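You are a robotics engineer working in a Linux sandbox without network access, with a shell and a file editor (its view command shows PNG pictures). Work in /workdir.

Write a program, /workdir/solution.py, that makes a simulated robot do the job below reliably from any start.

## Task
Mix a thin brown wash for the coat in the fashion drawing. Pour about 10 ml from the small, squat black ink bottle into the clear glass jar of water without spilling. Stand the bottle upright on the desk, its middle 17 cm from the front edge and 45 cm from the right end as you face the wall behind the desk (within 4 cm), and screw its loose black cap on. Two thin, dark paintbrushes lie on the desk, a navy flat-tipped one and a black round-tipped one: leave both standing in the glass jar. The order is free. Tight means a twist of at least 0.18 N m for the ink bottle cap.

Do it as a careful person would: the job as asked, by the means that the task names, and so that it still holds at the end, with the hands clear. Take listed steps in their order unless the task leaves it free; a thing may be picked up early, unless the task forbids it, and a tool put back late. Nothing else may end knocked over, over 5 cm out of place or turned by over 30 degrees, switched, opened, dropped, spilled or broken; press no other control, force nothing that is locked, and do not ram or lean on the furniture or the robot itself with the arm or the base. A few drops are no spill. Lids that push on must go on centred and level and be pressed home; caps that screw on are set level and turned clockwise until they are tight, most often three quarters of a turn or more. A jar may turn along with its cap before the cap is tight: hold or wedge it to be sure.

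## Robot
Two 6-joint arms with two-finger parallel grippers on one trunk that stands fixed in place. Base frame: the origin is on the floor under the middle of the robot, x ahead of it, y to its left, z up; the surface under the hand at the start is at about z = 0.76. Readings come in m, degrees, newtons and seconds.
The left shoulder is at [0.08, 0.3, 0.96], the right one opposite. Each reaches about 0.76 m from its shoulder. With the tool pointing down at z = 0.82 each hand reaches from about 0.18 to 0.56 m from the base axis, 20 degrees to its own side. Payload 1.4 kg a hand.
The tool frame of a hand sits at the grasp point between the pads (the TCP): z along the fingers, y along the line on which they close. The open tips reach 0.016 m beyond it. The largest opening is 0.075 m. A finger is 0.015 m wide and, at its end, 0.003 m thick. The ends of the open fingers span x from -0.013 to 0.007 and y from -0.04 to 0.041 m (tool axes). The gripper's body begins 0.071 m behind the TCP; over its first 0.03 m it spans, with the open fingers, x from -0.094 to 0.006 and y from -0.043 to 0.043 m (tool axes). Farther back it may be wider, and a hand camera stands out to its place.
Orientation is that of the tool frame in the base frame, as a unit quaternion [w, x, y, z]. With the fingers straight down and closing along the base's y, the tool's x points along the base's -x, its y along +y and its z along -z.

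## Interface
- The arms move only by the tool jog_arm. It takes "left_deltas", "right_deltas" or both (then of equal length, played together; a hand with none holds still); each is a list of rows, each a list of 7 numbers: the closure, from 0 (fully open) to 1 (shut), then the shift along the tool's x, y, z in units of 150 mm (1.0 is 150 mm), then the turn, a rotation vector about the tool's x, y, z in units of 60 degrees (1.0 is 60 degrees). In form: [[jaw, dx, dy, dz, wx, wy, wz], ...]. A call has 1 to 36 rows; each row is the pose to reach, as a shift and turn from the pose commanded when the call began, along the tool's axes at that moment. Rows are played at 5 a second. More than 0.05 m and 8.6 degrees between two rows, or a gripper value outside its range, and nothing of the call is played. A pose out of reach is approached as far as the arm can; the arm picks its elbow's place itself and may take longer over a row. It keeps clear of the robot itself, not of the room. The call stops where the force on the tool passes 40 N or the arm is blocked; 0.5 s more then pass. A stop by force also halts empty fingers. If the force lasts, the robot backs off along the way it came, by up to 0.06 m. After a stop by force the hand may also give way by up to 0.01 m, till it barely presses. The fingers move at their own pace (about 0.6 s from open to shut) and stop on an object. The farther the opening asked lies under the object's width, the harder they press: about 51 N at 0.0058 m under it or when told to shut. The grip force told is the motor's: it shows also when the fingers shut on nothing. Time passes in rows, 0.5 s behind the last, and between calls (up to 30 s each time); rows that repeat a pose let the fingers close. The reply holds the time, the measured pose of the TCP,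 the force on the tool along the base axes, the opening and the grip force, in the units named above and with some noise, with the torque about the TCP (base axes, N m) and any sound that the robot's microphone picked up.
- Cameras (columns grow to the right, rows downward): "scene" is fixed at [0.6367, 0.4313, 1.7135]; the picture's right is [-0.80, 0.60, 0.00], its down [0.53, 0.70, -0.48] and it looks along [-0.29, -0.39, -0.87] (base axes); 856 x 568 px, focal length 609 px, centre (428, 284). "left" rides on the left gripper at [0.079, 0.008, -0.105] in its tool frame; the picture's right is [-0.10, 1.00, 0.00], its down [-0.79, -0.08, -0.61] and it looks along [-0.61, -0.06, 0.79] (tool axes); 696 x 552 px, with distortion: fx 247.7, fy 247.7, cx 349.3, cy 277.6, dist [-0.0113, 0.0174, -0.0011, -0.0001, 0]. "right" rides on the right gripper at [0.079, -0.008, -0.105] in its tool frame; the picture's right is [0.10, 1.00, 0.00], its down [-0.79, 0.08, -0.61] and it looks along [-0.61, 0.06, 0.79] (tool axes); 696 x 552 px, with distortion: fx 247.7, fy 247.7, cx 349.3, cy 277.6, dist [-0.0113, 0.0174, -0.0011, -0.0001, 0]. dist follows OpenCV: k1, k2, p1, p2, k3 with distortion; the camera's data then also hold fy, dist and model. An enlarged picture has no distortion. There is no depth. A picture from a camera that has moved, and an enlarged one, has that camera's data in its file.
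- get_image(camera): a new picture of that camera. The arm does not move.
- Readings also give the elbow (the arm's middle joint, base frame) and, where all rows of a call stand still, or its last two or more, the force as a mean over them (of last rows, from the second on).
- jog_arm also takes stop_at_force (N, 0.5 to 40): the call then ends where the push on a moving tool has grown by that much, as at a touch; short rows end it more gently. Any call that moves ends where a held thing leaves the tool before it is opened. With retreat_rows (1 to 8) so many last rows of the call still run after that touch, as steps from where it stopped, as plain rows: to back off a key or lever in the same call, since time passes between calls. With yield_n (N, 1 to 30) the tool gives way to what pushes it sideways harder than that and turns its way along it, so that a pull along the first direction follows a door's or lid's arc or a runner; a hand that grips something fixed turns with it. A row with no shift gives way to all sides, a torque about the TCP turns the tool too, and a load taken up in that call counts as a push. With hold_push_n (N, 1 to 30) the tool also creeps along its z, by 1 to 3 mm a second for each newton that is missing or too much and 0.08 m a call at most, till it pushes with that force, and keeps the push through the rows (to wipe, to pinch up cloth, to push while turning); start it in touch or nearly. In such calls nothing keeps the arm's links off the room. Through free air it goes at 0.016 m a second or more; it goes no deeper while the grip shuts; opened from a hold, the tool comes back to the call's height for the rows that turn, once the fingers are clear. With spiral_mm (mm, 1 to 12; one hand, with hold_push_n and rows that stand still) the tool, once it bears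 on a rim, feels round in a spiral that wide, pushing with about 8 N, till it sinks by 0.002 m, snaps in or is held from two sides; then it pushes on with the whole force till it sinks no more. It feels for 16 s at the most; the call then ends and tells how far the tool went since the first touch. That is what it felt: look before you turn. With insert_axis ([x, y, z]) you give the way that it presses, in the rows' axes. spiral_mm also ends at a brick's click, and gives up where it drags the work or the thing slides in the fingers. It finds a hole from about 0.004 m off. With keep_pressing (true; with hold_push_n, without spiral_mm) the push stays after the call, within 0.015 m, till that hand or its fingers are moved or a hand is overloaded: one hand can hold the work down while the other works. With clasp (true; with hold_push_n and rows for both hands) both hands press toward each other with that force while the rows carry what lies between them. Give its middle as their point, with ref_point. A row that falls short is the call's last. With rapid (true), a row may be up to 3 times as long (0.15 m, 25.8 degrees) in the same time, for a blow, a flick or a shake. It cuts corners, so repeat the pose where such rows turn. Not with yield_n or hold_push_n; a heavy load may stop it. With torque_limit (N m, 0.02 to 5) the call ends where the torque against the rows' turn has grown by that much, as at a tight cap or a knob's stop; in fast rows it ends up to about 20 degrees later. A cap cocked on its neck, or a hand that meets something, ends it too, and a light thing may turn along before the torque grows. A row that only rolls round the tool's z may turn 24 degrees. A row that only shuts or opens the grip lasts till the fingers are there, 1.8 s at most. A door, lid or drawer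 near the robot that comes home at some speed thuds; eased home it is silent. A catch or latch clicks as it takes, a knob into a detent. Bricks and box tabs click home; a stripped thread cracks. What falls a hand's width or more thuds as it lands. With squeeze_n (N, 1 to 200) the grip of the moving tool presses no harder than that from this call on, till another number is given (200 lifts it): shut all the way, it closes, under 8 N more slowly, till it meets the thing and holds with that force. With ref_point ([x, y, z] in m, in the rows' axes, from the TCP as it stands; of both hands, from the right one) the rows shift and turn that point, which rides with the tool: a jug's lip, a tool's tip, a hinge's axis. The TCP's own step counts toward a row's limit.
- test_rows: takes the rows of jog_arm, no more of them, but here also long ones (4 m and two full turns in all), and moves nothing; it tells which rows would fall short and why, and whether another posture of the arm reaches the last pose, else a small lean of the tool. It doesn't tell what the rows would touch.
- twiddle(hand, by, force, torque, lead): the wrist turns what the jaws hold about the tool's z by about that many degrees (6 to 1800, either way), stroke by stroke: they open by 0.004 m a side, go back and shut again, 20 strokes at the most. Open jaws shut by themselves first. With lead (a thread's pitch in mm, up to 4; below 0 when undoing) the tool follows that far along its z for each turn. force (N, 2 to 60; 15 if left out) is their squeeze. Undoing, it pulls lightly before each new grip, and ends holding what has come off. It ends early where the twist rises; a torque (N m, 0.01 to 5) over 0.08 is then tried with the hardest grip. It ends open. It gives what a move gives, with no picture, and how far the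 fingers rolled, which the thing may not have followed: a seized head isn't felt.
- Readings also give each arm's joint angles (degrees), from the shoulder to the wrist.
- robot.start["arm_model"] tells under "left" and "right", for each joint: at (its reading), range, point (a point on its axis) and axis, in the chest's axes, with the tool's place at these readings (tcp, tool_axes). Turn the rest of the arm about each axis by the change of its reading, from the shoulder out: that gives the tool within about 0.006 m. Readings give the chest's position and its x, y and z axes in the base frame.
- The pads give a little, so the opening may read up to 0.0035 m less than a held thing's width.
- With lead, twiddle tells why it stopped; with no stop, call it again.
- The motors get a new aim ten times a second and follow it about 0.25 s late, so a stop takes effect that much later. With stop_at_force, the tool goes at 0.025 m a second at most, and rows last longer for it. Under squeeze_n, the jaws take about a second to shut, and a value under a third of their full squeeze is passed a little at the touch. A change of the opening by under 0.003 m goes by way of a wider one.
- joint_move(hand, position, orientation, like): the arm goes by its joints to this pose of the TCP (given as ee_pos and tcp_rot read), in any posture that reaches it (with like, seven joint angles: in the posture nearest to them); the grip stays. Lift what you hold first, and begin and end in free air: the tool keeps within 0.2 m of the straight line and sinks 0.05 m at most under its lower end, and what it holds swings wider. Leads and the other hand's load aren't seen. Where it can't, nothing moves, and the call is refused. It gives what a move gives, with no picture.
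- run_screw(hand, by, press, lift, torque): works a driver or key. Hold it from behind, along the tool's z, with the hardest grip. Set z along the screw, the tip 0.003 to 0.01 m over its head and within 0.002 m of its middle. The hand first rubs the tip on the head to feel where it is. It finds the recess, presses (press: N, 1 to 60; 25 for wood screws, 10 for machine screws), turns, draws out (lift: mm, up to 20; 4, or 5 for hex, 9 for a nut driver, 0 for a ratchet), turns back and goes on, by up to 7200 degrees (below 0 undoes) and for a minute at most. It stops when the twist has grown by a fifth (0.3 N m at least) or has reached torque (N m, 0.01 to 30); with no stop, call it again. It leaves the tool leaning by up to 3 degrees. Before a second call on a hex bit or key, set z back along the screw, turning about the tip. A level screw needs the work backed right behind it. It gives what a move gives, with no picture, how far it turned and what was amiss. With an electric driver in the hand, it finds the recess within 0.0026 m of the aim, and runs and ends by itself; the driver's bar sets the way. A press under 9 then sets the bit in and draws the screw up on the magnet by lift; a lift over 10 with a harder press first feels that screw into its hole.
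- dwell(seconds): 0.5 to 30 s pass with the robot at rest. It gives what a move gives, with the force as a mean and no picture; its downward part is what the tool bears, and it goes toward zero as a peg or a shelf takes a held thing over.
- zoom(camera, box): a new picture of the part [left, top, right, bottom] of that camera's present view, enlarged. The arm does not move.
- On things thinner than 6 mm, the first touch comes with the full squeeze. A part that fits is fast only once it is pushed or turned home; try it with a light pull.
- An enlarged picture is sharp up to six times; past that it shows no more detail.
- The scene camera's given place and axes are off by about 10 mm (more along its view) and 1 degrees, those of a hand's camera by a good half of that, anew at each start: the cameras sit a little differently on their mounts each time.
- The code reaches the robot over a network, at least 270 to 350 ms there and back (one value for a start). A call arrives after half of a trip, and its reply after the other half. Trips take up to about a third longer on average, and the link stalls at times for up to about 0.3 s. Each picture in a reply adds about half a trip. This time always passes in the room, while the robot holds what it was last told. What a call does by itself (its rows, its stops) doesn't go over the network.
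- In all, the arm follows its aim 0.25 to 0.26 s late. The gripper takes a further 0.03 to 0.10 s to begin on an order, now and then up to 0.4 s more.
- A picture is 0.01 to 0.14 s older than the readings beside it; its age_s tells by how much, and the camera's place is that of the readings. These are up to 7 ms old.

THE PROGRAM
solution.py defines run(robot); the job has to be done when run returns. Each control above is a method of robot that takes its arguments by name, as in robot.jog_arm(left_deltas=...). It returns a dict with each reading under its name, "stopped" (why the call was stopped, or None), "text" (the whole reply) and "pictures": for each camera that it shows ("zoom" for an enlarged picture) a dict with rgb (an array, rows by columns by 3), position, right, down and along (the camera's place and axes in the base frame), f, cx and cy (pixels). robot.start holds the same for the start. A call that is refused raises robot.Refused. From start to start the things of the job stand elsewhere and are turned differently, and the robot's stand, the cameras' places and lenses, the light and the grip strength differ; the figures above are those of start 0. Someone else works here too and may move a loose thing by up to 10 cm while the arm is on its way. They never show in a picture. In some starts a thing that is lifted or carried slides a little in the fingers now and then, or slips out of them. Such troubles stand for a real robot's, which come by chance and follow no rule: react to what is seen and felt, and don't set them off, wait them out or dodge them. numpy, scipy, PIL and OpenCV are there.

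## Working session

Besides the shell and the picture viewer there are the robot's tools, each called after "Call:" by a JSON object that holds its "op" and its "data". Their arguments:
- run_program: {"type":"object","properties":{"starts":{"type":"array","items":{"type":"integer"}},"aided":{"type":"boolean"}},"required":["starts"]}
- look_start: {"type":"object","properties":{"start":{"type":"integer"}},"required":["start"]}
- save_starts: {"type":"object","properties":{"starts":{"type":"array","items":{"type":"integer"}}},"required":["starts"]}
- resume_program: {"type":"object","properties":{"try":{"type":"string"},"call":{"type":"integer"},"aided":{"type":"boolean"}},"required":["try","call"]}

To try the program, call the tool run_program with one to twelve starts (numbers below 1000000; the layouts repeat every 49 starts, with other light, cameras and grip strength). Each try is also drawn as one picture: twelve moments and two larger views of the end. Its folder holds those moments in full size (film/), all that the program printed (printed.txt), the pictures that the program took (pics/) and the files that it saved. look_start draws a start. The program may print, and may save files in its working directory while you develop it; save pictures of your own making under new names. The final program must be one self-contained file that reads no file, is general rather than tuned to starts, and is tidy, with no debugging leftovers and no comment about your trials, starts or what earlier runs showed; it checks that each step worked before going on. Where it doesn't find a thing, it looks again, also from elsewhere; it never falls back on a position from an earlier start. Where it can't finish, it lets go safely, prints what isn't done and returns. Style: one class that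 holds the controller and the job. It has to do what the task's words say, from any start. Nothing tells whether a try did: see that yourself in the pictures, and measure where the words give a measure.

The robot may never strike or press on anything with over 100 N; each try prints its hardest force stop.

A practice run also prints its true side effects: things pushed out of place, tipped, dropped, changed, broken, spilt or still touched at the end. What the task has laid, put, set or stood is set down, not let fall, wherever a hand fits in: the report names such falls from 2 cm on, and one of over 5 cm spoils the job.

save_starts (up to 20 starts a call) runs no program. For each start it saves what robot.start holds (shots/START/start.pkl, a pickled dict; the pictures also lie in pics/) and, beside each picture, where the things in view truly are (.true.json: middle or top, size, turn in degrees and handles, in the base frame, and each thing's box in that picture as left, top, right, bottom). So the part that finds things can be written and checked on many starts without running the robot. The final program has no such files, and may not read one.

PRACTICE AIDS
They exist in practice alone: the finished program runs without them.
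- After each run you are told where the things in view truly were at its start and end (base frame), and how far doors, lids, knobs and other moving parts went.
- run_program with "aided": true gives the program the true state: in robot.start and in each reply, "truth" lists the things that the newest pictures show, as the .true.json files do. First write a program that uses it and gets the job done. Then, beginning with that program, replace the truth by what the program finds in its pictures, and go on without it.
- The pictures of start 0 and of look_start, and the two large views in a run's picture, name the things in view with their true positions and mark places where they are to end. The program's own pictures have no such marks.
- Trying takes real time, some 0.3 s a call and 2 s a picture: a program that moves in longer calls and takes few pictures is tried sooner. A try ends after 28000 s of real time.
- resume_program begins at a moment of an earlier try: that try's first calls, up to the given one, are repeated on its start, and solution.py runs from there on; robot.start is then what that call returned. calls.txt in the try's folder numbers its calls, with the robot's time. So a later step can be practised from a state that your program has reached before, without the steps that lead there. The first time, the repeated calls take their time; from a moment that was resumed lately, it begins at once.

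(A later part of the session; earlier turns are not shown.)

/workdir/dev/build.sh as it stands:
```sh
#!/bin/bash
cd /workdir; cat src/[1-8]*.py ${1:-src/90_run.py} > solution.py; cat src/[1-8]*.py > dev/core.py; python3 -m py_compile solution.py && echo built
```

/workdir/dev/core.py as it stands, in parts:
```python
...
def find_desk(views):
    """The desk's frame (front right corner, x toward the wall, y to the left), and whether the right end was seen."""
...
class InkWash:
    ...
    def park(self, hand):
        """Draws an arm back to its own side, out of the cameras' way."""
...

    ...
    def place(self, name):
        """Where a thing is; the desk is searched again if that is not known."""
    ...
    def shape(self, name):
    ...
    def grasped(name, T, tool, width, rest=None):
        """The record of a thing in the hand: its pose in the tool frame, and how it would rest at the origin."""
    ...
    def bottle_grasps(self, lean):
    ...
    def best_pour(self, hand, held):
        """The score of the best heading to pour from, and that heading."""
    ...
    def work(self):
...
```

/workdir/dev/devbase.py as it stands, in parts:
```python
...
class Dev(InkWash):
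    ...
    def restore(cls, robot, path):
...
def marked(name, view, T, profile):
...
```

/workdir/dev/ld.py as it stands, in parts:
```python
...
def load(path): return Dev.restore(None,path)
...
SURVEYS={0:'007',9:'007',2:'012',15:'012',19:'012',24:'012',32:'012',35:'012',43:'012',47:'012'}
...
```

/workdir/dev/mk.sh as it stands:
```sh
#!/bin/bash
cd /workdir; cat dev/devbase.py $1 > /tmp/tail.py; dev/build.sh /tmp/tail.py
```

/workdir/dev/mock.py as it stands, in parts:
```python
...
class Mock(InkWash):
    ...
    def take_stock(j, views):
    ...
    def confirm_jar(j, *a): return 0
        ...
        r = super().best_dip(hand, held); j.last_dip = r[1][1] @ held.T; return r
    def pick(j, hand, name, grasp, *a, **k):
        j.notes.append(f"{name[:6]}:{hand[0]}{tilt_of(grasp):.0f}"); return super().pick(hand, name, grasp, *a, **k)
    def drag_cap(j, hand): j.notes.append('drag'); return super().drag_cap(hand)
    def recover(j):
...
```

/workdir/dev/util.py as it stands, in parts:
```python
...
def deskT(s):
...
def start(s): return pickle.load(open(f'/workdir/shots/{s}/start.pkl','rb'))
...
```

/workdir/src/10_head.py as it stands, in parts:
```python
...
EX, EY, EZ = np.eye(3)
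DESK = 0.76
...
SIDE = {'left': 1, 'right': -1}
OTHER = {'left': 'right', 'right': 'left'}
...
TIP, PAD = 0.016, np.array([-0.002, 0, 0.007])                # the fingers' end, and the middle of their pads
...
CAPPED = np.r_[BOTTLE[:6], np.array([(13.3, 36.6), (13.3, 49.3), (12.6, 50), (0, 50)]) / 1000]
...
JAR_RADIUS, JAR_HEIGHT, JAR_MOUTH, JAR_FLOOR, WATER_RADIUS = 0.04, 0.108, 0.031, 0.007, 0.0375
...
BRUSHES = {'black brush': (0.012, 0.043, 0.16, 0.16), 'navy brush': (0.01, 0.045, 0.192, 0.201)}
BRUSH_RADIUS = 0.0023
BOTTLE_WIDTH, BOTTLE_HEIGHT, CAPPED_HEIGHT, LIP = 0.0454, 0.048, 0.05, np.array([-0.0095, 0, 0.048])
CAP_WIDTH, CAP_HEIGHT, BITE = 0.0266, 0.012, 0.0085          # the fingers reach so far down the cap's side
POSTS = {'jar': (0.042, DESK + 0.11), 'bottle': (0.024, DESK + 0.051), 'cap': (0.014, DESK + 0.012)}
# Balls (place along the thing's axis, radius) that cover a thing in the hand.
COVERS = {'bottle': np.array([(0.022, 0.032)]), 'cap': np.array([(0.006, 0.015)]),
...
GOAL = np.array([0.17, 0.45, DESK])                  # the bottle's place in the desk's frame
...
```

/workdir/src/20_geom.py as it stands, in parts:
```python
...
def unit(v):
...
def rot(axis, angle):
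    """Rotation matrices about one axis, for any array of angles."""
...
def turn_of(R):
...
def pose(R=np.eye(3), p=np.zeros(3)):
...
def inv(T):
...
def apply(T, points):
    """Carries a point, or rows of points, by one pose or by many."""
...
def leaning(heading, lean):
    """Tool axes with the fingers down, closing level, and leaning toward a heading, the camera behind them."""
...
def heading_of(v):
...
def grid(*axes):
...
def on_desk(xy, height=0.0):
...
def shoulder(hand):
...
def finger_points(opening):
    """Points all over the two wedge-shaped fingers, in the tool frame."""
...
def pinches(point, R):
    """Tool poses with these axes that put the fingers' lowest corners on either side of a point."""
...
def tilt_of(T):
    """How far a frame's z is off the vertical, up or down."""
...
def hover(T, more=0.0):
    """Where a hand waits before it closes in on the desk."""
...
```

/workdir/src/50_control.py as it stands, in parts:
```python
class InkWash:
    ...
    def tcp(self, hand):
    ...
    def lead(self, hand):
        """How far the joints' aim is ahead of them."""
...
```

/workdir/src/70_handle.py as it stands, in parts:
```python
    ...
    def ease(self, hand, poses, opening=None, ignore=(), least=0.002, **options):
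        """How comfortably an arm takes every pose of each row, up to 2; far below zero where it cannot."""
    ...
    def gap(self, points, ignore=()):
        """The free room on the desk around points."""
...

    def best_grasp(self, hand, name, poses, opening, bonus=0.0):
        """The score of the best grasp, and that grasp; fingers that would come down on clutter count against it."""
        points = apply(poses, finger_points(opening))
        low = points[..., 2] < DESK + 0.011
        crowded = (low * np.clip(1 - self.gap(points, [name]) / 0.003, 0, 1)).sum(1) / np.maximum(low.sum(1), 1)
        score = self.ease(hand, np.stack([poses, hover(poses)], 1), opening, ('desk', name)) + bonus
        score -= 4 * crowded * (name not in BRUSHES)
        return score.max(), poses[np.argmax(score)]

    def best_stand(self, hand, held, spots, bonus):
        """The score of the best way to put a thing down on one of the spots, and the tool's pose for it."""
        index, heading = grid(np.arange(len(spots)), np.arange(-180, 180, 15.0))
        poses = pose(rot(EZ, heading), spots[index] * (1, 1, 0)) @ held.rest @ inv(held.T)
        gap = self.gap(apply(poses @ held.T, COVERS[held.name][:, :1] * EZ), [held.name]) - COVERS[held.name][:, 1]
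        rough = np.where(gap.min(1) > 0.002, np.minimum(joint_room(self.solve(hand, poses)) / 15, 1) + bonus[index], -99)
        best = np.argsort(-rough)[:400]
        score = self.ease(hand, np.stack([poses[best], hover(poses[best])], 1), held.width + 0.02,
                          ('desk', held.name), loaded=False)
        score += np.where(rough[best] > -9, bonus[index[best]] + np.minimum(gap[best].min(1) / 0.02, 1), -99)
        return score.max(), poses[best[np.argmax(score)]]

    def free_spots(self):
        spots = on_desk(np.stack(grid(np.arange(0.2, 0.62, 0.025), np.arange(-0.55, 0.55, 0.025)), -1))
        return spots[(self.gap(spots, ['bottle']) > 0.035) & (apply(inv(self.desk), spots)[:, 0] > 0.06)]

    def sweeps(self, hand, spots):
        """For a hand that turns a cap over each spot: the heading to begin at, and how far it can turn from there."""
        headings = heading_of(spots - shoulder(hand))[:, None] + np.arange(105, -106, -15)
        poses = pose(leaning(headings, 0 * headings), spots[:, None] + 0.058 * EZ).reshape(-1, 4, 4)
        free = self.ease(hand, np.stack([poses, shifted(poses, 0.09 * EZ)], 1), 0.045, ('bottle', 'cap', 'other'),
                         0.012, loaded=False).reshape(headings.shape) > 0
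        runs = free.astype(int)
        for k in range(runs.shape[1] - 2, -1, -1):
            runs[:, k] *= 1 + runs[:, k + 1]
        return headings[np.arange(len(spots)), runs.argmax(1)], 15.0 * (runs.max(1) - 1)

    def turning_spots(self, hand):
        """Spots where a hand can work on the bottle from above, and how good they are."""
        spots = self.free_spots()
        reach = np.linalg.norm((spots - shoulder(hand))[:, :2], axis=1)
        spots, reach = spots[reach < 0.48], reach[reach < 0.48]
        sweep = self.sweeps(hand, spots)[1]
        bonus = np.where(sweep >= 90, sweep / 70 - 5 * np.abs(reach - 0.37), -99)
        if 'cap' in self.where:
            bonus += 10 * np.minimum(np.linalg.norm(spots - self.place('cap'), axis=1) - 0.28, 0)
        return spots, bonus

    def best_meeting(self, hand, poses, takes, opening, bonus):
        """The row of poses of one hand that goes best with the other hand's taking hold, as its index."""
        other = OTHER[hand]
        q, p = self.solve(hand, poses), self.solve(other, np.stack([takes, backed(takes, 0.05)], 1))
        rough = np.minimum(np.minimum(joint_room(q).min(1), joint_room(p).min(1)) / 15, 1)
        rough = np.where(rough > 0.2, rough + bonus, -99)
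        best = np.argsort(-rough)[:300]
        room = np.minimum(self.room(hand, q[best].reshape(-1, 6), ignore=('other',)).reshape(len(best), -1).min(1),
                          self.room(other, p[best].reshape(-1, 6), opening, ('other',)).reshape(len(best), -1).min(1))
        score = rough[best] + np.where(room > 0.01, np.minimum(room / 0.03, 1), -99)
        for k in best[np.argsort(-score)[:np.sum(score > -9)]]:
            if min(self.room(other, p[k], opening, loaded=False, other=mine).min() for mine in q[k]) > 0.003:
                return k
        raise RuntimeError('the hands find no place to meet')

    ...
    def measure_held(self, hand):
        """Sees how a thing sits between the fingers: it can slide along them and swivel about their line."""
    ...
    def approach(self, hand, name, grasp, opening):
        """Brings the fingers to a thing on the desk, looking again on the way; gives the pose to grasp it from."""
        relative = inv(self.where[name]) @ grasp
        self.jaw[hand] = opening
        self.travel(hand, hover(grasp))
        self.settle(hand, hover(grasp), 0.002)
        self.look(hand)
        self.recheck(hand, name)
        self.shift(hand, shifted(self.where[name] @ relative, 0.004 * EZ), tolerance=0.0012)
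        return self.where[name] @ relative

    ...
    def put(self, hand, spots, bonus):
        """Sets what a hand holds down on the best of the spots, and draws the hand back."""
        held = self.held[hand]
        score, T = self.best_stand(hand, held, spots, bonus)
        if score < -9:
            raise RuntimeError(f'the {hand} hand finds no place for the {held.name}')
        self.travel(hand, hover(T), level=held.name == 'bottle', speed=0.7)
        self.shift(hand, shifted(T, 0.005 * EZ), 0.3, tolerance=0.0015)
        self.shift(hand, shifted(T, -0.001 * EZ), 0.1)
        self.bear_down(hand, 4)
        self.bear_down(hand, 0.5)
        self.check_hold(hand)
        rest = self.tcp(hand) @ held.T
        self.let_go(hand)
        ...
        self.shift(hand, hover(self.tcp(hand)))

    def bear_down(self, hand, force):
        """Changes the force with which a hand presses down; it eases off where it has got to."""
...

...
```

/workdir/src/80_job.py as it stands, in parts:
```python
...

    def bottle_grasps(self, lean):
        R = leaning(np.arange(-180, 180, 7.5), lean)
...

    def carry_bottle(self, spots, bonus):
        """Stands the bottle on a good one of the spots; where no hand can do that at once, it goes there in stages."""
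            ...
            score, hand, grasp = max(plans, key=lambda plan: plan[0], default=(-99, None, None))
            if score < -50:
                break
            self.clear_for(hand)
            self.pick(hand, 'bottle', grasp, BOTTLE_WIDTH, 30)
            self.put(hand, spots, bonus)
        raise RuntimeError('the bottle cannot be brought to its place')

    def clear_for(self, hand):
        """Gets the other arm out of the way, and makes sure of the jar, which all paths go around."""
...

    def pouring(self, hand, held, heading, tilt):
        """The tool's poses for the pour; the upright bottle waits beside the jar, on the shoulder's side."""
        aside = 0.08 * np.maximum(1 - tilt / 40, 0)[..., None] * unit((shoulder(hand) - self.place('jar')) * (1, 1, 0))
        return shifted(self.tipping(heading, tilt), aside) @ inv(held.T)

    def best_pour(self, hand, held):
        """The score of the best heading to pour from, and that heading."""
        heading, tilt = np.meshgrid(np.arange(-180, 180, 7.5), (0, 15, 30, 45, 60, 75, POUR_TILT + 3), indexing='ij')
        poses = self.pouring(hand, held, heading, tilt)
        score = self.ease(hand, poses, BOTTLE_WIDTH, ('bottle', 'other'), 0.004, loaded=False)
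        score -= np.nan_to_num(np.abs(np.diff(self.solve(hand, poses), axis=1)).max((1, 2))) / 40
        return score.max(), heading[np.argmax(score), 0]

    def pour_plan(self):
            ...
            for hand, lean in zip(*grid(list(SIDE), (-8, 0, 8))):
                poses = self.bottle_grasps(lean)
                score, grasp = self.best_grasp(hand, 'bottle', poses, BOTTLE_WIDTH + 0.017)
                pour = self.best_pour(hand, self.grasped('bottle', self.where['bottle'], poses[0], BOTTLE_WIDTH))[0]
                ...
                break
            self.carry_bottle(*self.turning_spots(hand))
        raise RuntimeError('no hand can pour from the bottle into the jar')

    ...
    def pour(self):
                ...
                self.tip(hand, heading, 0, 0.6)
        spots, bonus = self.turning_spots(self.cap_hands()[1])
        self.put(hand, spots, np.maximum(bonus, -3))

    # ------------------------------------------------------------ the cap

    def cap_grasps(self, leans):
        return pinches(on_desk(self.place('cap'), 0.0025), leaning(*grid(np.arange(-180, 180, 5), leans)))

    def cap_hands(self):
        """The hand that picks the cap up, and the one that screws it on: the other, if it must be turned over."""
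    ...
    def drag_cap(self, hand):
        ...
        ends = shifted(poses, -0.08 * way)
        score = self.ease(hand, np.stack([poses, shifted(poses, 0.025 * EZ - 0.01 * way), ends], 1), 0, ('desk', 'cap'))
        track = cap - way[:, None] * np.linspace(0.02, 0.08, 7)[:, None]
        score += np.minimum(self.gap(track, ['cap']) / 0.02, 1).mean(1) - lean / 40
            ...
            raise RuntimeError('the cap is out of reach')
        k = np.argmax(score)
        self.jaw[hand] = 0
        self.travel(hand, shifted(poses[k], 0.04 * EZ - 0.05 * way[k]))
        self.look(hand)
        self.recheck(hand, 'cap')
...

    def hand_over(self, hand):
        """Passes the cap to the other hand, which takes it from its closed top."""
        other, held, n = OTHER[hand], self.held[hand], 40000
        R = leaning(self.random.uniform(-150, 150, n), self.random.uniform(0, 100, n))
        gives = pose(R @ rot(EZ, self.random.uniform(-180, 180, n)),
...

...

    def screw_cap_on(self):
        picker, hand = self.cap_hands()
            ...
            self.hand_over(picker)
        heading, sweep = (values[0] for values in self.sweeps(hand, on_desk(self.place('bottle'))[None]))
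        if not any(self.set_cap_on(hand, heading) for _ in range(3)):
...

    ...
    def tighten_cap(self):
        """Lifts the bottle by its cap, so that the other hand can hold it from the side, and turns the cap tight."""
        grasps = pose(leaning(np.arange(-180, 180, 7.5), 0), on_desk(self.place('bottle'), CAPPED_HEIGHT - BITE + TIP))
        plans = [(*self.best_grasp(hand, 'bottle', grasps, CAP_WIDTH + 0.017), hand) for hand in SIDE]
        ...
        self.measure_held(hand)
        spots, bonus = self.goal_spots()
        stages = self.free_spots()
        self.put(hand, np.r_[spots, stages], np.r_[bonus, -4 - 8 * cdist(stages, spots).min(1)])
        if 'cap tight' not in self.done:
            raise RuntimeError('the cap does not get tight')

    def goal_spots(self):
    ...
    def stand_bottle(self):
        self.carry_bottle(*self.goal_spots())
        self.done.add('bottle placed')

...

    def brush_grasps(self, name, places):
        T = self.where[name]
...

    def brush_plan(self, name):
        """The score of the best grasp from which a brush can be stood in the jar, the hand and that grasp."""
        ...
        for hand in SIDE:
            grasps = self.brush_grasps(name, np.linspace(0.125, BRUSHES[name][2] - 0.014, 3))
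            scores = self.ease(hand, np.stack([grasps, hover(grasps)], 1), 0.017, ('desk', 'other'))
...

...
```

```bash
cd /workdir && cat > dev/t13.py <<'E'
from mock import *
for s in range(49):
    j=Mock(s); j.desk=deskT(s); j.take_stock(None)
    d=lambda p:'%4.2f/%4.2f'%tuple(np.linalg.norm((p-shoulder(h))[:2]) for h in SIDE)
    L=lambda p:np.round(apply(inv(j.desk),p)[:2],2)
    sc=[]
    for h in SIDE:
        sc.append(max(j.best_pour(h,j.grasped('bottle',j.where['bottle'],j.bottle_grasps(l)[0],0.045))[0] for l in (-8,0,8)))
    print(s,'yaw%3.0f'%turn_of(j.desk[:3,:3])[2],'jar',d(j.place('jar')),L(j.place('jar')),'bot',d(j.place('bottle')),L(j.place('bottle')),'cap',d(j.place('cap')),'goal',d(apply(j.desk,GOAL)),'pour',np.round(sc,1))
E
dev/py dev/t13.py
```

```text
0 yaw  0 jar 0.45/0.50 [0.18 0.59] bot 0.63/0.40 [0.19 0.35] cap 0.64/0.72 goal 0.54/0.41 pour [0.4 0.3]
1 yaw  0 jar 0.41/0.65 [0.16 0.76] bot 0.70/0.48 [0.23 0.33] cap 0.69/0.76 goal 0.57/0.46 pour [  0.4 -99. ]
2 yaw  0 jar 0.49/0.41 [0.09 0.54] bot 0.71/0.47 [0.22 0.36] cap 0.70/0.74 goal 0.61/0.44 pour [-0.   0.4]
3 yaw  0 jar 0.47/0.57 [0.23 0.64] bot 0.55/0.49 [0.23 0.5 ] cap 0.64/0.72 goal 0.54/0.41 pour [  0.4 -99. ]
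4 yaw  0 jar 0.49/0.59 [0.2  0.74] bot 0.80/0.44 [0.19 0.28] cap 0.72/0.72 goal 0.65/0.42 pour [  0.2 -99. ]
5 yaw 45 jar 0.60/0.46 [0.1  0.57] bot 0.85/0.68 [0.21 0.32] cap 0.61/0.74 goal 0.72/0.57 pour [-99.    0.3]
6 yaw  0 jar 0.46/0.48 [0.12 0.56] bot 0.74/0.46 [0.22 0.27] cap 0.69/0.76 goal 0.57/0.46 pour [0.3 0.2]
7 yaw  0 jar 0.51/0.43 [0.17 0.54] bot 0.68/0.38 [0.19 0.33] cap 0.66/0.69 goal 0.58/0.39 pour [0.4 0.4]
8 yaw  0 jar 0.48/0.58 [0.19 0.73] bot 0.74/0.45 [0.21 0.36] cap 0.72/0.72 goal 0.65/0.42 pour [  0.3 -99. ]
9 yaw 45 jar 0.59/0.46 [0.11 0.58] bot 0.83/0.67 [0.21 0.34] cap 0.61/0.74 goal 0.72/0.57 pour [-99.    0.3]
10 yaw  0 jar 0.35/0.60 [0.15 0.75] bot 0.67/0.39 [0.2 0.3] cap 0.64/0.72 goal 0.54/0.41 pour [  0.2 -99. ]
11 yaw  0 jar 0.39/0.55 [0.16 0.73] bot 0.74/0.40 [0.21 0.28] cap 0.66/0.69 goal 0.58/0.39 pour [  0.3 -99. ]
12 yaw  0 jar 0.54/0.48 [0.22 0.54] bot 0.76/0.42 [0.22 0.26] cap 0.66/0.69 goal 0.58/0.39 pour [-99.    0.3]
13 yaw  0 jar 0.43/0.48 [0.2  0.59] bot 0.68/0.35 [0.21 0.26] cap 0.59/0.68 goal 0.51/0.37 pour [0.3 0.4]
14 yaw  0 jar 0.48/0.44 [0.16 0.57] bot 0.76/0.41 [0.22 0.27] cap 0.66/0.69 goal 0.58/0.39 pour [0.4 0.3]
15 yaw  0 jar 0.49/0.54 [0.23 0.65] bot 0.76/0.39 [0.2  0.24] cap 0.66/0.69 goal 0.58/0.39 pour [  0.3 -99. ]
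16 yaw  0 jar 0.47/0.49 [0.14 0.57] bot 0.68/0.47 [0.22 0.35] cap 0.69/0.76 goal 0.57/0.46 pour [0.4 0.3]
17 yaw  0 jar 0.46/0.51 [0.19 0.59] bot 0.63/0.41 [0.2  0.36] cap 0.64/0.72 goal 0.54/0.41 pour [0.4 0.1]
18 yaw  0 jar 0.51/0.49 [0.21 0.54] bot 0.66/0.44 [0.24 0.34] cap 0.64/0.72 goal 0.54/0.41 pour [0.4 0.4]
19 yaw  0 jar 0.54/0.48 [0.17 0.55] bot 0.76/0.48 [0.24 0.31] cap 0.70/0.74 goal 0.61/0.44 pour [-0.9  0.3]
20 yaw  0 jar 0.47/0.49 [0.14 0.57] bot 0.76/0.47 [0.23 0.25] cap 0.69/0.76 goal 0.57/0.46 pour [0.4 0.1]
21 yaw  0 jar 0.37/0.55 [0.15 0.74] bot 0.67/0.42 [0.22 0.38] cap 0.66/0.69 goal 0.58/0.39 pour [  0.3 -99. ]
22 yaw  0 jar 0.51/0.52 [0.23 0.56] bot 0.64/0.43 [0.22 0.36] cap 0.64/0.72 goal 0.54/0.41 pour [ 0.2 -0.4]
23 yaw  0 jar 0.41/0.55 [0.22 0.72] bot 0.71/0.34 [0.2  0.28] cap 0.61/0.65 goal 0.55/0.34 pour [  0.4 -99. ]
24 yaw  0 jar 0.47/0.62 [0.2  0.74] bot 0.77/0.48 [0.24 0.29] cap 0.70/0.74 goal 0.61/0.44 pour [  0.4 -99. ]
25 yaw  0 jar 0.43/0.52 [0.22 0.73] bot 0.70/0.36 [0.22 0.35] cap 0.63/0.63 goal 0.59/0.33 pour [ 0.4 -0.4]
26 yaw  0 jar 0.45/0.60 [0.23 0.73] bot 0.75/0.39 [0.19 0.26] cap 0.66/0.69 goal 0.58/0.39 pour [  0.2 -99. ]
27 yaw  0 jar 0.45/0.60 [0.23 0.73] bot 0.73/0.41 [0.22 0.3 ] cap 0.66/0.69 goal 0.58/0.39 pour [  0.2 -99. ]
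28 yaw 45 jar 0.59/0.43 [0.08 0.58] bot 0.86/0.68 [0.22 0.32] cap 0.61/0.74 goal 0.72/0.57 pour [-99.    0.3]
29 yaw 45 jar 0.56/0.44 [0.1  0.61] bot 0.83/0.66 [0.21 0.34] cap 0.61/0.74 goal 0.72/0.57 pour [-99.    0.4]
30 yaw  0 jar 0.55/0.54 [0.21 0.59] bot 0.78/0.47 [0.23 0.27] cap 0.70/0.74 goal 0.61/0.44 pour [-99.   -1.3]
31 yaw  0 jar 0.56/0.47 [0.22 0.57] bot 0.79/0.39 [0.19 0.26] cap 0.68/0.67 goal 0.62/0.37 pour [-99.    0.4]
32 yaw-45 jar 0.53/0.24 [0.08 0.61] bot 0.79/0.23 [0.23 0.36] cap 0.85/0.49 goal 0.69/0.18 pour [-1.1  0.3]
33 yaw  0 jar 0.43/0.61 [0.22 0.75] bot 0.65/0.44 [0.23 0.41] cap 0.66/0.69 goal 0.58/0.39 pour [  0.4 -99. ]
34 yaw  0 jar 0.49/0.43 [0.11 0.55] bot 0.69/0.44 [0.2  0.36] cap 0.70/0.74 goal 0.61/0.44 pour [0.4 0.4]
35 yaw  0 jar 0.55/0.44 [0.15 0.56] bot 0.81/0.48 [0.24 0.3 ] cap 0.72/0.72 goal 0.65/0.42 pour [-99.    0.4]
36 yaw  0 jar 0.57/0.47 [0.23 0.56] bot 0.69/0.38 [0.19 0.37] cap 0.68/0.67 goal 0.62/0.37 pour [-99.    0.4]
37 yaw  0 jar 0.49/0.44 [0.12 0.57] bot 0.77/0.48 [0.24 0.3 ] cap 0.70/0.74 goal 0.61/0.44 pour [0.4 0.3]
38 yaw  0 jar 0.55/0.47 [0.17 0.58] bot 0.77/0.47 [0.23 0.34] cap 0.72/0.72 goal 0.65/0.42 pour [-99.    0.4]
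39 yaw  0 jar 0.51/0.45 [0.14 0.6 ] bot 0.72/0.43 [0.19 0.37] cap 0.72/0.72 goal 0.65/0.42 pour [0.3 0.4]
40 yaw  0 jar 0.53/0.58 [0.23 0.65] bot 0.76/0.48 [0.24 0.31] cap 0.70/0.74 goal 0.61/0.44 pour [ -0.6 -99. ]
41 yaw 45 jar 0.56/0.48 [0.14 0.61] bot 0.85/0.67 [0.2  0.33] cap 0.61/0.74 goal 0.72/0.57 pour [-99.    0.4]
42 yaw  0 jar 0.38/0.57 [0.21 0.76] bot 0.62/0.38 [0.23 0.4 ] cap 0.61/0.65 goal 0.55/0.34 pour [  0.4 -99. ]
43 yaw 45 jar 0.27/0.57 [0.12 0.58] bot 0.39/0.66 [0.24 0.5 ] cap 0.45/0.87 goal 0.40/0.59 pour [  0.3 -99. ]
44 yaw  0 jar 0.45/0.48 [0.12 0.62] bot 0.76/0.48 [0.24 0.31] cap 0.70/0.74 goal 0.61/0.44 pour [0.2 0.4]
45 yaw  0 jar 0.49/0.34 [0.13 0.55] bot 0.78/0.37 [0.22 0.26] cap 0.63/0.63 goal 0.59/0.33 pour [0.2 0.4]
46 yaw  0 jar 0.54/0.47 [0.17 0.54] bot 0.76/0.47 [0.23 0.3 ] cap 0.70/0.74 goal 0.61/0.44 pour [-1.4  0.3]
47 yaw  0 jar 0.41/0.49 [0.09 0.61] bot 0.68/0.44 [0.19 0.32] cap 0.69/0.76 goal 0.57/0.46 pour [0.4 0.2]
48 yaw  0 jar 0.47/0.48 [0.17 0.61] bot 0.69/0.41 [0.22 0.35] cap 0.66/0.69 goal 0.58/0.39 pour [-0.   0.3]
```

```bash
cd /workdir && python3 - <<'E'
def sub(path, a, b):
    s=open(path).read(); assert s.count(a)==1,(path,a,s.count(a)); open(path,'w').write(s.replace(a,b))
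def cut(path, a, b, new):
    s=open(path).read(); i=s.index(a); j=s.index(b,i); open(path,'w').write(s[:i]+new+s[j:])
sub('src/10_head.py', "# Balls (place along", """WIDTHS = {'bottle': BOTTLE_WIDTH, 'cap': CAP_WIDTH, **{name: 2 * BRUSH_RADIUS for name in BRUSHES}}
CLEARANCE = 0.017                                            # the fingers open by so much more than a thing's width
# Balls (place along""")
p='src/70_handle.py'
cut(p, "    def best_grasp(", "    def best_stand(", '''    def grasps(self, name, leans):
        """Tool poses for taking a thing off the desk, from all sides."""
        place, T = self.place(name), self.where[name]
        if name in BRUSHES:
            back, lean, along = grid((0, 180), leans, np.linspace(0.125, BRUSHES[name][2] - 0.014, 3))
            return pinches(on_desk(apply(T, along[:, None] * EZ), 0.0003), leaning(heading_of(T[:3, 2]) + back, lean))
        R = leaning(*grid(np.arange(-180, 180, 5), leans))
        return pinches(on_desk(place, 0.003), R) if name == 'cap' else pose(R, on_desk(place, 0.018) - R @ PAD)

    def best_grasp(self, hand, name, poses, width=None):
        """The score of the best grasp, and that grasp; fingers that would come down on clutter count against it."""
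        opening = (width or WIDTHS[name]) + CLEARANCE
        points = apply(poses, finger_points(opening))
        low = points[..., 2] < DESK + 0.011
        crowded = (low * np.clip(1 - self.gap(points, [name]) / 0.003, 0, 1)).sum(1) / np.maximum(low.sum(1), 1)
        score = self.ease(hand, np.stack([poses, hover(poses)], 1), opening, ('desk', 'other', name))
        score -= 4 * crowded * (name not in BRUSHES)
        return score.max(), poses[np.argmax(score)]

''')
cut(p, "        score = self.ease(hand, np.stack([poses[best], hover(poses[best])]", "        score += np.where(rough[best]", '''        score = self.ease(hand, np.stack([poses[best], hover(poses[best])], 1), held.width + 0.02,
                          ('desk', 'other', held.name), loaded=False)
''')
cut(p, "    def free_spots(", "    def sweeps(", '''    def free_spots(self, name):
        spots = on_desk(np.stack(grid(np.arange(0.2, 0.66, 0.025), np.arange(-0.55, 0.55, 0.025)), -1))
        return spots[(self.gap(spots, [name]) > 0.035) & (apply(inv(self.desk), spots)[:, 0] > 0.06)]

    def or_near(self, name, spots, bonus):
        """Adds all free spots to the wanted ones as second best, the nearer to those the better."""
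        others = self.free_spots(name)
        return np.r_[spots, others], np.r_[bonus - bonus.max(), -5 - 8 * cdist(others, spots).min(1)]

''')
cut(p, "    def turning_spots(", "    def best_meeting(", '''    def working_spots(self, hand, name):
        """Spots where a hand can work on a thing from above, and how good they are."""
        spots = self.free_spots(name)
        reach = np.linalg.norm((spots - shoulder(hand))[:, :2], axis=1)
        spots, reach = spots[reach < 0.5], reach[reach < 0.5]
        bonus = self.sweeps(hand, spots)[1] / 70 - 5 * np.abs(reach - 0.37) if len(spots) else reach
        for other in {'bottle', 'cap'} & set(self.where) - {name}:
            bonus += 10 * np.minimum(np.linalg.norm(spots - self.place(other), axis=1) - 0.16, 0)
        return spots[bonus > 1], bonus[bonus > 1]

''')
cut(p, "    def pick(", "        relative = inv(self.where[name]) @ grasp\n        self.approach", '''    def pick(self, hand, name, grasp, width=None, squeeze=27):
        width = width or WIDTHS[name]
        opening = width + CLEARANCE
        self.park(OTHER[hand])
        self.confirm_jar(OTHER[hand])
''')
sub(p, '''        """Sets what a hand holds down on the best of the spots, and draws the hand back."""
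        held = self.held[hand]
        score, T = self.best_stand(hand, held, spots, bonus)''', '''        """Sets what a hand holds down on the best of the spots, or near them, and draws the hand back."""
        held = self.held[hand]
        score, T = self.best_stand(hand, held, *self.or_near(held.name, spots, bonus))''')
sub(p, '''        if score < -9:
            raise RuntimeError(f'the {hand} hand finds no place''', '''        if score < -50:
            raise RuntimeError(f'the {hand} hand finds no place''')
sub(p, "level=held.name == 'bottle', speed=0.7)", "level=held.name == 'bottle' and 'cap on' not in self.done, speed=0.7)")
sub(p, "score += np.where(rough[best] > -9,", "score += np.where(rough[best] > -50,")
sub(p, "    def bear_down(", '''    def carry(self, name, spots, bonus):
        """Brings a thing to a good one of the spots; where no hand can do that at once, it goes there in stages."""
        if not len(spots):
            raise RuntimeError(f'there is no free place for the {name}')
        good = bonus > bonus.max() - 1.2
        spots, bonus = spots[good], bonus[good]
        for _ in range(3):
            if cdist(spots, [on_desk(self.place(name))]).min() < 0.02:
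                return
            plans, wishes = [(-99, None, None)], self.or_near(name, spots, bonus)
            for hand in SIDE:
                for lean in (0, 15, 30, 42, 49, 54):
                    score, grasp = self.best_grasp(hand, name, self.grasps(name, [lean]))
                    if score > -9:
                        score += self.best_stand(hand, self.grasped(name, self.where[name], grasp, WIDTHS[name]), *wishes)[0]
                        plans.append((score - lean / 100, hand, grasp))
            score, hand, grasp = max(plans, key=lambda plan: plan[0])
            if score < -50:
                break
            self.pick(hand, name, grasp)
            self.put(hand, spots, bonus)
        raise RuntimeError(f'the {name} cannot be brought to its place')

    def bear_down(''')

p='src/80_job.py'
cut(p, "    def bottle_grasps(", "    def best_pour(", '''    def pouring(self, hand, held, heading, tilt):
        """Tool poses that tip the bottle's mouth down over the jar, away from a heading. While the bottle is
        nearly upright it stays beside the jar, on the shoulder's side."""
        jar, t = self.place('jar'), np.radians(tilt)[..., None]
        home = (shoulder(hand) - jar) * (1, 1, 0)
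        aside = max(np.linalg.norm(home) - 0.44, 0.08) * np.maximum(1 - t / np.radians(50), 0) * unit(home)
        height = JAR_HEIGHT + 0.009 + BOTTLE_HEIGHT * np.maximum(np.cos(t), 0) + (BOTTLE_WIDTH / 2 + LIP[0]) * np.sin(t)
        R = rot(EZ, heading) @ rot(EY, -tilt)
        return pose(R, jar + aside + 0.006 * rot(EZ, heading)[..., 0] + height * EZ - R @ LIP) @ inv(held.T)

''')
sub(p, '''                poses = self.bottle_grasps(lean)
                score, grasp = self.best_grasp(hand, 'bottle', poses, BOTTLE_WIDTH + 0.017)''', '''                poses = self.grasps('bottle', [lean])
                score, grasp = self.best_grasp(hand, 'bottle', poses)''')
sub(p, '''            self.carry_bottle(*self.turning_spots(hand))
        raise RuntimeError('no hand can pour''', '''            self.carry('bottle', *self.working_spots(hand, 'bottle'))
        raise RuntimeError('no hand can pour''')
sub(p, '''        self.clear_for(hand)
        self.pick(hand, 'bottle', grasp, BOTTLE_WIDTH, 30)
        for _ in range(4):''', '''        self.pick(hand, 'bottle', grasp)
        for _ in range(4):''')
sub(p, '''        spots, bonus = self.turning_spots(self.cap_hands()[1])
        self.put(hand, spots, np.maximum(bonus, -3))
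''', '''        self.put(hand, *self.screwing_spots()[1:])
''')
cut(p, "    def cap_grasps(", "    def drag_cap(", '''    def nearest_hand(self, point):
        return min(SIDE, key=lambda hand: np.linalg.norm(shoulder(hand) - point))

    def screwing_spots(self):
        """The hand that is to turn the cap, the spots where it can, and how good they are."""
        goal = apply(self.desk, GOAL)
        for hand in (self.nearest_hand(goal), OTHER[self.nearest_hand(goal)]):
            spots, bonus = self.working_spots(hand, 'bottle')
            if len(spots):
                return hand, spots, bonus - 2 * np.linalg.norm(spots - goal, axis=1)
        raise RuntimeError('there is no free place for the bottle')

''')
cut(p, "    def screw_cap_on(", "        heading, sweep = (values", '''    def fetch_cap(self, hand):
        """Gets the cap into a hand, open side away from it; the other hand helps to turn it over."""
        for _ in range(5):
            cap = self.place('cap')
            if self.where['cap'][2, 2] < 0:
                score, grasp = self.best_grasp(hand, 'cap', self.grasps('cap', [0]))
                if score > 0:
                    return self.pick(hand, 'cap', grasp)
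                self.carry('cap', *self.working_spots(hand, 'cap'))
                continue
            picker = OTHER[hand] if np.linalg.norm((cap - shoulder(OTHER[hand]))[:2]) < 0.76 else hand
            score, grasp = self.best_grasp(picker, 'cap', self.grasps('cap', np.arange(0, 53, 2.5)))
            if score < 0:
                self.drag_cap(picker)
                continue
            self.pick(picker, 'cap', grasp)
            self.measure_held(picker)
            self.hand_over(picker)
            if picker != hand:
                return
            self.put(OTHER[hand], *self.working_spots(hand, 'cap'))
        raise RuntimeError('the cap cannot be grasped')

    def screw_cap_on(self):
        hand, spots, bonus = self.screwing_spots()
        if self.sweeps(hand, on_desk(self.place('bottle'))[None])[1][0] < 120:
            self.carry('bottle', spots, bonus)
        self.fetch_cap(hand)
''')
sub(p, '''        k = np.argmax(score)
        self.jaw[hand] = 0
''', '''        k = np.argmax(score)
        self.park(OTHER[hand])
        self.jaw[hand] = 0
''')
sub(p, "ends], 1), 0, ('desk', 'cap'))", "ends], 1), 0,\n                          ('desk', 'other', 'cap'))")
cut(p, "        grasps = pose(leaning(np.arange(-180, 180, 7.5), 0), on_desk(self.place('bottle'), CAPPED", "        other, held, n = OTHER[hand], self.held[hand], 40000\n        if not self.measure", '''        hand, spots, bonus = self.screwing_spots()
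        if self.sweeps(hand, on_desk(self.place('bottle'))[None])[1][0] < 30:
            self.carry('bottle', spots, bonus)
        grasps = pose(leaning(np.arange(-180, 180, 7.5), 0), on_desk(self.place('bottle'), CAPPED_HEIGHT - BITE + TIP))
        self.pick(hand, 'bottle', self.best_grasp(hand, 'bottle', grasps, CAP_WIDTH)[1], CAP_WIDTH, 45)
''')
sub(p, '''        spots, bonus = self.goal_spots()
        stages = self.free_spots()
        self.put(hand, np.r_[spots, stages], np.r_[bonus, -4 - 8 * cdist(stages, spots).min(1)])
''', '''        self.put(hand, *self.goal_spots())
''')
sub(p, "self.carry_bottle(*self.goal_spots())", "self.carry('bottle', *self.goal_spots())")
cut(p, "    def brush_grasps(", "    def brush_plan(", "")
sub(p, "grasps = self.brush_grasps(name, np.linspace(0.125, BRUSHES[name][2] - 0.014, 3))", "grasps = self.grasps(name, np.arange(-30, 51, 10))")
sub(p, '''        self.clear_for(hand)
        self.pick(hand, name, grasp, 2 * BRUSH_RADIUS, 25)''', '''        self.pick(hand, name, grasp)''')
sub(p, '''                spots = self.free_spots()
''', '''                spots = self.free_spots(self.held[hand].name)
''')
E
dev/build.sh; export OMP_NUM_THREADS=1 OPENBLAS_NUM_THREADS=1; (timeout 570 dev/py dev/mock.py $(seq 0 24) > /tmp/m1.txt 2>&1 &  timeout 570 dev/py dev/mock.py $(seq 25 48) > /tmp/m2.txt 2>&1; wait); cat /tmp/m1.txt /tmp/m2.txt
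```

```text
built
0 6 bottle:r8 cap:l43 bottle:r0 black :l10 navy b:r0 calls 162 T 467 cpu 14 [-0. -0.  0.]
1 6 bottle:r8 cap:l50 bottle:r0 black :l20 navy b:l10 calls 164 T 471 cpu 7 [-0. -0.  0.]
2 6 bottle:r8 drag cap:l43 bottle:r0 black :l20 navy b:r10 calls 170 T 510 cpu 11 [-0. -0.  0.]
3 6 bottle:r0 cap:l43 bottle:r0 black :l10 navy b:r0 calls 168 T 501 cpu 15 [-0. -0.  0.]
Trying again: the cap is out of reach.
4 1 bottle:r0 drag RECOVER calls 27 T 96 cpu 2 [-0.045 -0.026  0.   ]
5 6 bottle:r49 bottle:r8 cap:l40 bottle:r0 bottle:r42 black :l0 navy b:l10 calls 192 T 544 cpu 22 [-0.  0.  0.]
6 6 bottle:r8 cap:l50 bottle:r0 black :l20 navy b:l10 calls 165 T 479 cpu 7 [-0. -0.  0.]
7 6 bottle:r8 cap:l43 bottle:r0 black :l10 navy b:r0 calls 163 T 467 cpu 9 [-0. -0.  0.]
Trying again: the cap is out of reach.
8 1 bottle:r0 drag RECOVER calls 29 T 98 cpu 2 [-0.045 -0.026  0.   ]
9 6 bottle:r42 bottle:r8 cap:l40 bottle:r0 bottle:r42 black :l0 navy b:r20 calls 188 T 537 cpu 13 [-0.  0.  0.]
10 6 bottle:r0 cap:l43 bottle:r0 black :l10 navy b:r0 calls 163 T 471 cpu 17 [ 0.    -0.001  0.   ]
11 6 bottle:r0 cap:l43 bottle:r0 black :l10 navy b:r0 calls 164 T 476 cpu 9 [ 0.    -0.001  0.   ]
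12 6 bottle:r8 cap:l43 bottle:r0 black :l10 navy b:r0 calls 162 T 474 cpu 10 [ 0.    -0.001  0.   ]
13 6 bottle:r8 cap:l40 bottle:r0 black :l0 navy b:r10 calls 163 T 465 cpu 19 [-0. -0.  0.]
14 6 bottle:r8 cap:l43 bottle:r0 black :l10 navy b:r0 calls 163 T 480 cpu 14 [-0. -0.  0.]
15 6 bottle:r0 cap:l43 bottle:r0 black :l10 navy b:r0 calls 162 T 477 cpu 15 [ 0.    -0.001  0.   ]
16 6 bottle:r8 cap:l50 bottle:r0 black :l20 navy b:l10 calls 165 T 476 cpu 8 [-0. -0.  0.]
17 6 bottle:r0 cap:l43 bottle:r0 black :l10 navy b:r0 calls 163 T 479 cpu 15 [-0. -0.  0.]
18 6 bottle:r8 cap:l43 bottle:r0 black :l10 navy b:r0 calls 164 T 465 cpu 12 [-0. -0.  0.]
19 6 bottle:r8 drag cap:l43 bottle:r0 black :l20 navy b:l10 calls 169 T 491 cpu 6 [-0. -0.  0.]
20 6 bottle:r0 cap:l50 bottle:r0 black :l20 navy b:l10 calls 164 T 475 cpu 7 [-0. -0.  0.]
21 6 bottle:r0 cap:l43 bottle:r0 black :l10 navy b:r0 calls 162 T 473 cpu 9 [ 0.    -0.001  0.   ]
22 6 bottle:r8 cap:l43 bottle:r0 black :l10 navy b:r0 calls 162 T 464 cpu 10 [-0. -0.  0.]
23 6 bottle:r0 cap:l40 bottle:r0 black :l0 navy b:r0 calls 165 T 479 cpu 7 [-0. -0.  0.]
Trying again: the cap is out of reach.
24 1 bottle:r8 drag RECOVER calls 30 T 96 cpu 2 [-0.07  0.    0.  ]
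Trying again: no hand can take the navy brush to the jar.
25 5 bottle:r8 cap:l43 bottle:r0 black :l0 RECOVER calls 147 T 407 cpu 6 [ 0.    -0.001  0.   ]
26 6 bottle:r0 cap:l45 bottle:r0 black :l10 navy b:r0 calls 163 T 477 cpu 8 [-0. -0.  0.]
27 6 bottle:r0 cap:l45 bottle:r0 black :l10 navy b:r0 calls 162 T 484 cpu 8 [-0. -0.  0.]
28 6 bottle:r49 bottle:r8 cap:l40 bottle:r0 bottle:r42 black :l0 navy b:l20 calls 196 T 551 cpu 18 [-0.  0.  0.]
29 6 bottle:r42 bottle:r8 cap:l40 bottle:r0 bottle:r42 black :l0 navy b:r40 calls 191 T 540 cpu 13 [-0.  0.  0.]
30 6 bottle:r0 drag cap:l43 bottle:r0 black :l20 navy b:l10 calls 175 T 499 cpu 7 [-0. -0.  0.]
31 6 bottle:r8 cap:l47 bottle:r0 black :l10 navy b:r10 calls 162 T 467 cpu 8 [-0. -0.  0.]
Trying again: no hand can take the black brush to the jar.
32 4 bottle:r8 cap:r35 cap:r0 bottle:r0 RECOVER calls 145 T 416 cpu 28 [-0.  0.  0.]
33 6 bottle:r0 cap:l45 bottle:r0 black :l10 navy b:r0 calls 166 T 483 cpu 13 [ 0.    -0.001  0.   ]
34 6 bottle:r8 drag cap:l43 bottle:r0 black :l20 navy b:r10 calls 170 T 486 cpu 8 [-0. -0.  0.]
35 6 bottle:r8 drag cap:l43 bottle:r0 black :l20 navy b:r10 calls 173 T 489 cpu 7 [-0.    -0.001  0.   ]
36 6 bottle:r8 cap:l47 bottle:r0 black :l10 navy b:r10 calls 164 T 475 cpu 9 [-0. -0.  0.]
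37 6 bottle:r8 drag cap:l43 bottle:r0 black :l20 navy b:r10 calls 171 T 488 cpu 7 [-0. -0.  0.]
38 6 bottle:r8 drag cap:l43 bottle:r0 black :l20 navy b:l10 calls 170 T 490 cpu 7 [-0. -0.  0.]
39 6 bottle:r8 drag cap:l43 bottle:r0 black :l20 navy b:l10 calls 169 T 483 cpu 6 [-0.    -0.001  0.   ]
Trying again: the cap is out of reach.
40 1 bottle:r0 drag RECOVER calls 29 T 97 cpu 2 [-0.07  -0.001  0.   ]
41 6 bottle:r49 bottle:r8 cap:l40 bottle:r0 bottle:r30 black :l0 navy b:r20 calls 188 T 530 cpu 10 [-0.  0.  0.]
42 6 bottle:r0 cap:l40 bottle:r0 black :l0 navy b:r0 calls 164 T 477 cpu 8 [-0. -0.  0.]
Trying again: no hand can take the navy brush to the jar.
43 5 bottle:l8 cap:l40 cap:l0 bottle:l0 black :l10 RECOVER calls 162 T 465 cpu 12 [-0.  0.  0.]
44 6 bottle:r8 drag cap:l43 bottle:r0 black :l20 navy b:r10 calls 174 T 491 cpu 13 [-0. -0.  0.]
Trying again: no hand can take the navy brush to the jar.
45 5 bottle:r8 cap:l43 bottle:r0 black :l0 RECOVER calls 148 T 416 cpu 7 [-0. -0.  0.]
46 6 bottle:r8 drag cap:l43 bottle:r0 black :l20 navy b:l10 calls 176 T 504 cpu 8 [-0. -0.  0.]
47 6 bottle:r8 cap:l50 bottle:r0 black :l20 navy b:r10 calls 168 T 475 cpu 13 [-0. -0.  0.]
48 6 bottle:r8 cap:l43 bottle:r0 black :l10 navy b:r0 calls 165 T 477 cpu 14 [-0. -0.  0.]
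```

```bash
cd /workdir && cat >> dev/devbase.py <<'E'


def key_of(r): return np.r_[r['time_s'] / 1000, r['left_ee_pos'], r['right_ee_pos']]


def resumed(cls, robot):
    import glob
    k = key_of(robot.start)
    best = min(glob.glob('/workdir/runs/*/*.key'), key=lambda f: (round(np.abs(np.loadtxt(f) - k).max(), 5), -os.path.getmtime(f)))
    print('resuming', best, np.abs(np.loadtxt(best) - k).max())
    job, ex = cls.restore(robot, best[:-4] + '.pkl'); job.log = None
    return job, ex


TRUE = {'bottle': 'ink bottle', 'cap': 'ink bottle cap', 'jar': 'jar of clean water', 'black brush': 'black round brush', 'navy brush': 'navy flat brush'}


class Talk(Dev):
    shots = 0
    def say(self, *a): print('[%d %.0fs]' % (self.count, self.now['time_s']), *a)
    def dump(self, name, **extra):
        fixes = self.fixes
        self.fixes = [SimpleNamespace(hand=v.hand, q=v.q, slack=v.slack, T=v.T, match=v.match) for v in fixes]
        super().dump(name, **extra); np.savetxt(name + '.key', key_of(self.now)); self.fixes = fixes
    def call(self, name, **a):
        r = super().call(name, **a)
        for l in r.get('text', '').split('\n'):
            if 'sound' in l.lower() or 'heard' in l or 'microphone' in l: self.say('SOUND', l)
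        if r.get('stopped'): self.say('STOPPED', r['stopped'])
        if r.get('truth') and 'pictures' in r and r['pictures']: self.truth = {t['name']: t for t in r['truth']}
        return r
    def true(self, name):
        t = getattr(self, 'truth', {}).get(TRUE[name]); return t and (t['centre'], t.get('yaw'), t.get('tilt'))
    def zoom(self, *a):
        self.last = super().zoom(*a); return self.last
    def close_up(self, hand, name, T, *a, **k):
        global fit_shape
        real, got = fit_shape, []
        def spy(*a, **k): r = real(*a, **k); got.append((a[0], *r)); return r
        fit_shape = spy
        try: N = super().close_up(hand, name, T, *a, **k)
        finally: fit_shape = real
        for views, M, sup in got:
            D = inv(T) @ M
            for i, v in enumerate(views): marked('c%03d_%d_%s' % (self.count, i, name[:5]), v, M, self.shape(name))
            self.say('close', hand, name, 'held' if self.held[hand] and self.held[hand].name == name else '', 'sup %.2f' % sup, np.round(D[:3, 3] * 1000, 1), np.round(turn_of(D[:3, :3]), 1), 'at', np.round(M[:3, 3], 4), 'tilt %.1f' % tilt_of(M), self.true(name) or '')
        return N
    def confirm_jar(self, *a):
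        d = super().confirm_jar(*a); self.say('jar moved %.1f' % (d * 1000), np.round(self.place('jar'), 4), self.true('jar') or ''); return d
    def hold(self, hand, name, *a, **k):
        try: return super().hold(hand, name, *a, **k)
        finally: self.say('hold', hand, name, self.opening(hand), self.now[hand + '_finger_force'], 'lean %.0f' % tilt_of(self.tcp(hand)), 'F', self.now[hand + '_force'])
    def twist(self, hand):
        m = super().twist(hand); o = OTHER[hand]
        self.say('twist %.2f other %.2f' % (m, np.dot(self.now[o + '_torque'], self.tcp(hand)[:3, 2])), 'lead', np.round(self.lead(hand), 1), np.round(self.lead(o), 1), 'F', self.now[hand + '_force']); return m
    def bear_down(self, hand, force):
        super().bear_down(hand, force); h = self.held[hand]
        self.say('press', force, self.now[hand + '_force'], 'z %.1f' % (((self.tcp(hand) @ h.T) if h else self.tcp(hand))[2, 3] * 1000 - 760))
    def take_stock(self, views):
        super().take_stock(views); self.say('stock', {k: np.round(T[:3, 3], 3).tolist() for k, T in self.where.items()}, 'level %.4f' % (self.level or 0), 'cap z', self.where['cap'][2, 2] if 'cap' in self.where else None)
    def recover(self):
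        traceback.print_exc(file=__import__('sys').stdout, limit=-3)
        self.dump('trouble%03d' % self.count); super().recover()
    def see_standing(self, *a):
        n = super().see_standing(*a); self.say('standing', n); return n


def staged(name):
    def method(self, *a, **k):
        if name in STAGES: self.dump('%s%03d' % (name, self.count))
        self.say('>', name, *[x for x in a if isinstance(x, str)])
        return getattr(super(Talk, self), name)(*a, **k)
    setattr(Talk, name, method)
STAGES = ('pour', 'screw_cap_on', 'tighten_cap', 'stand_brush')
for _n in STAGES + ('pick', 'put', 'drag_cap', 'hand_over', 'set_cap_on', 'run_cap_down', 'carry', 'let_go', 'look_around'): staged(_n)
E
cat > dev/full.py <<'E'

def run(robot):
    if robot.start['time_s'] > 1:
        job, ex = resumed(Talk, robot)
        if 'views' in ex:
            views = ex['tiles'] + ex['views']; job.desk = find_desk([ex['whole']] + views)[0]; job.survey = lambda: views
        else:
            job.survey = lambda: None
            stock = job.take_stock
            job.take_stock = lambda v: v and stock(v)
        dump = job.dump
        def clean(*a, **k):
            keep = {n: vars(job).pop(n) for n in ('survey', 'take_stock', 'dump', 'last') if n in vars(job)}
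            dump(*a, **k); vars(job).update(keep)
        job.dump = clean
    else:
        job = Talk(robot)
    try: job.work()
    except Exception: traceback.print_exc(file=__import__('sys').stdout)
    job.say('END', job.done, np.round(apply(inv(job.desk), job.where['bottle'][:3, 3]), 3) if 'bottle' in job.where else None)
E
cat > dev/t14.py <<'E'
from ld import *
for s in SURVEYS:
    p=f'/workdir/runs/{SURVEYS[s]}_start{s}/survey'; d,_=pickle.load(open(p+'.pkl','rb')); np.savetxt(p+'.key',key_of(d['now'])); print(s,d['count'])
E
dev/py dev/t14.py; dev/mk.sh dev/full.py
```

```text
0 58
9 57
2 58
15 61
19 59
24 60
32 55
35 58
43 58
47 59
built
```

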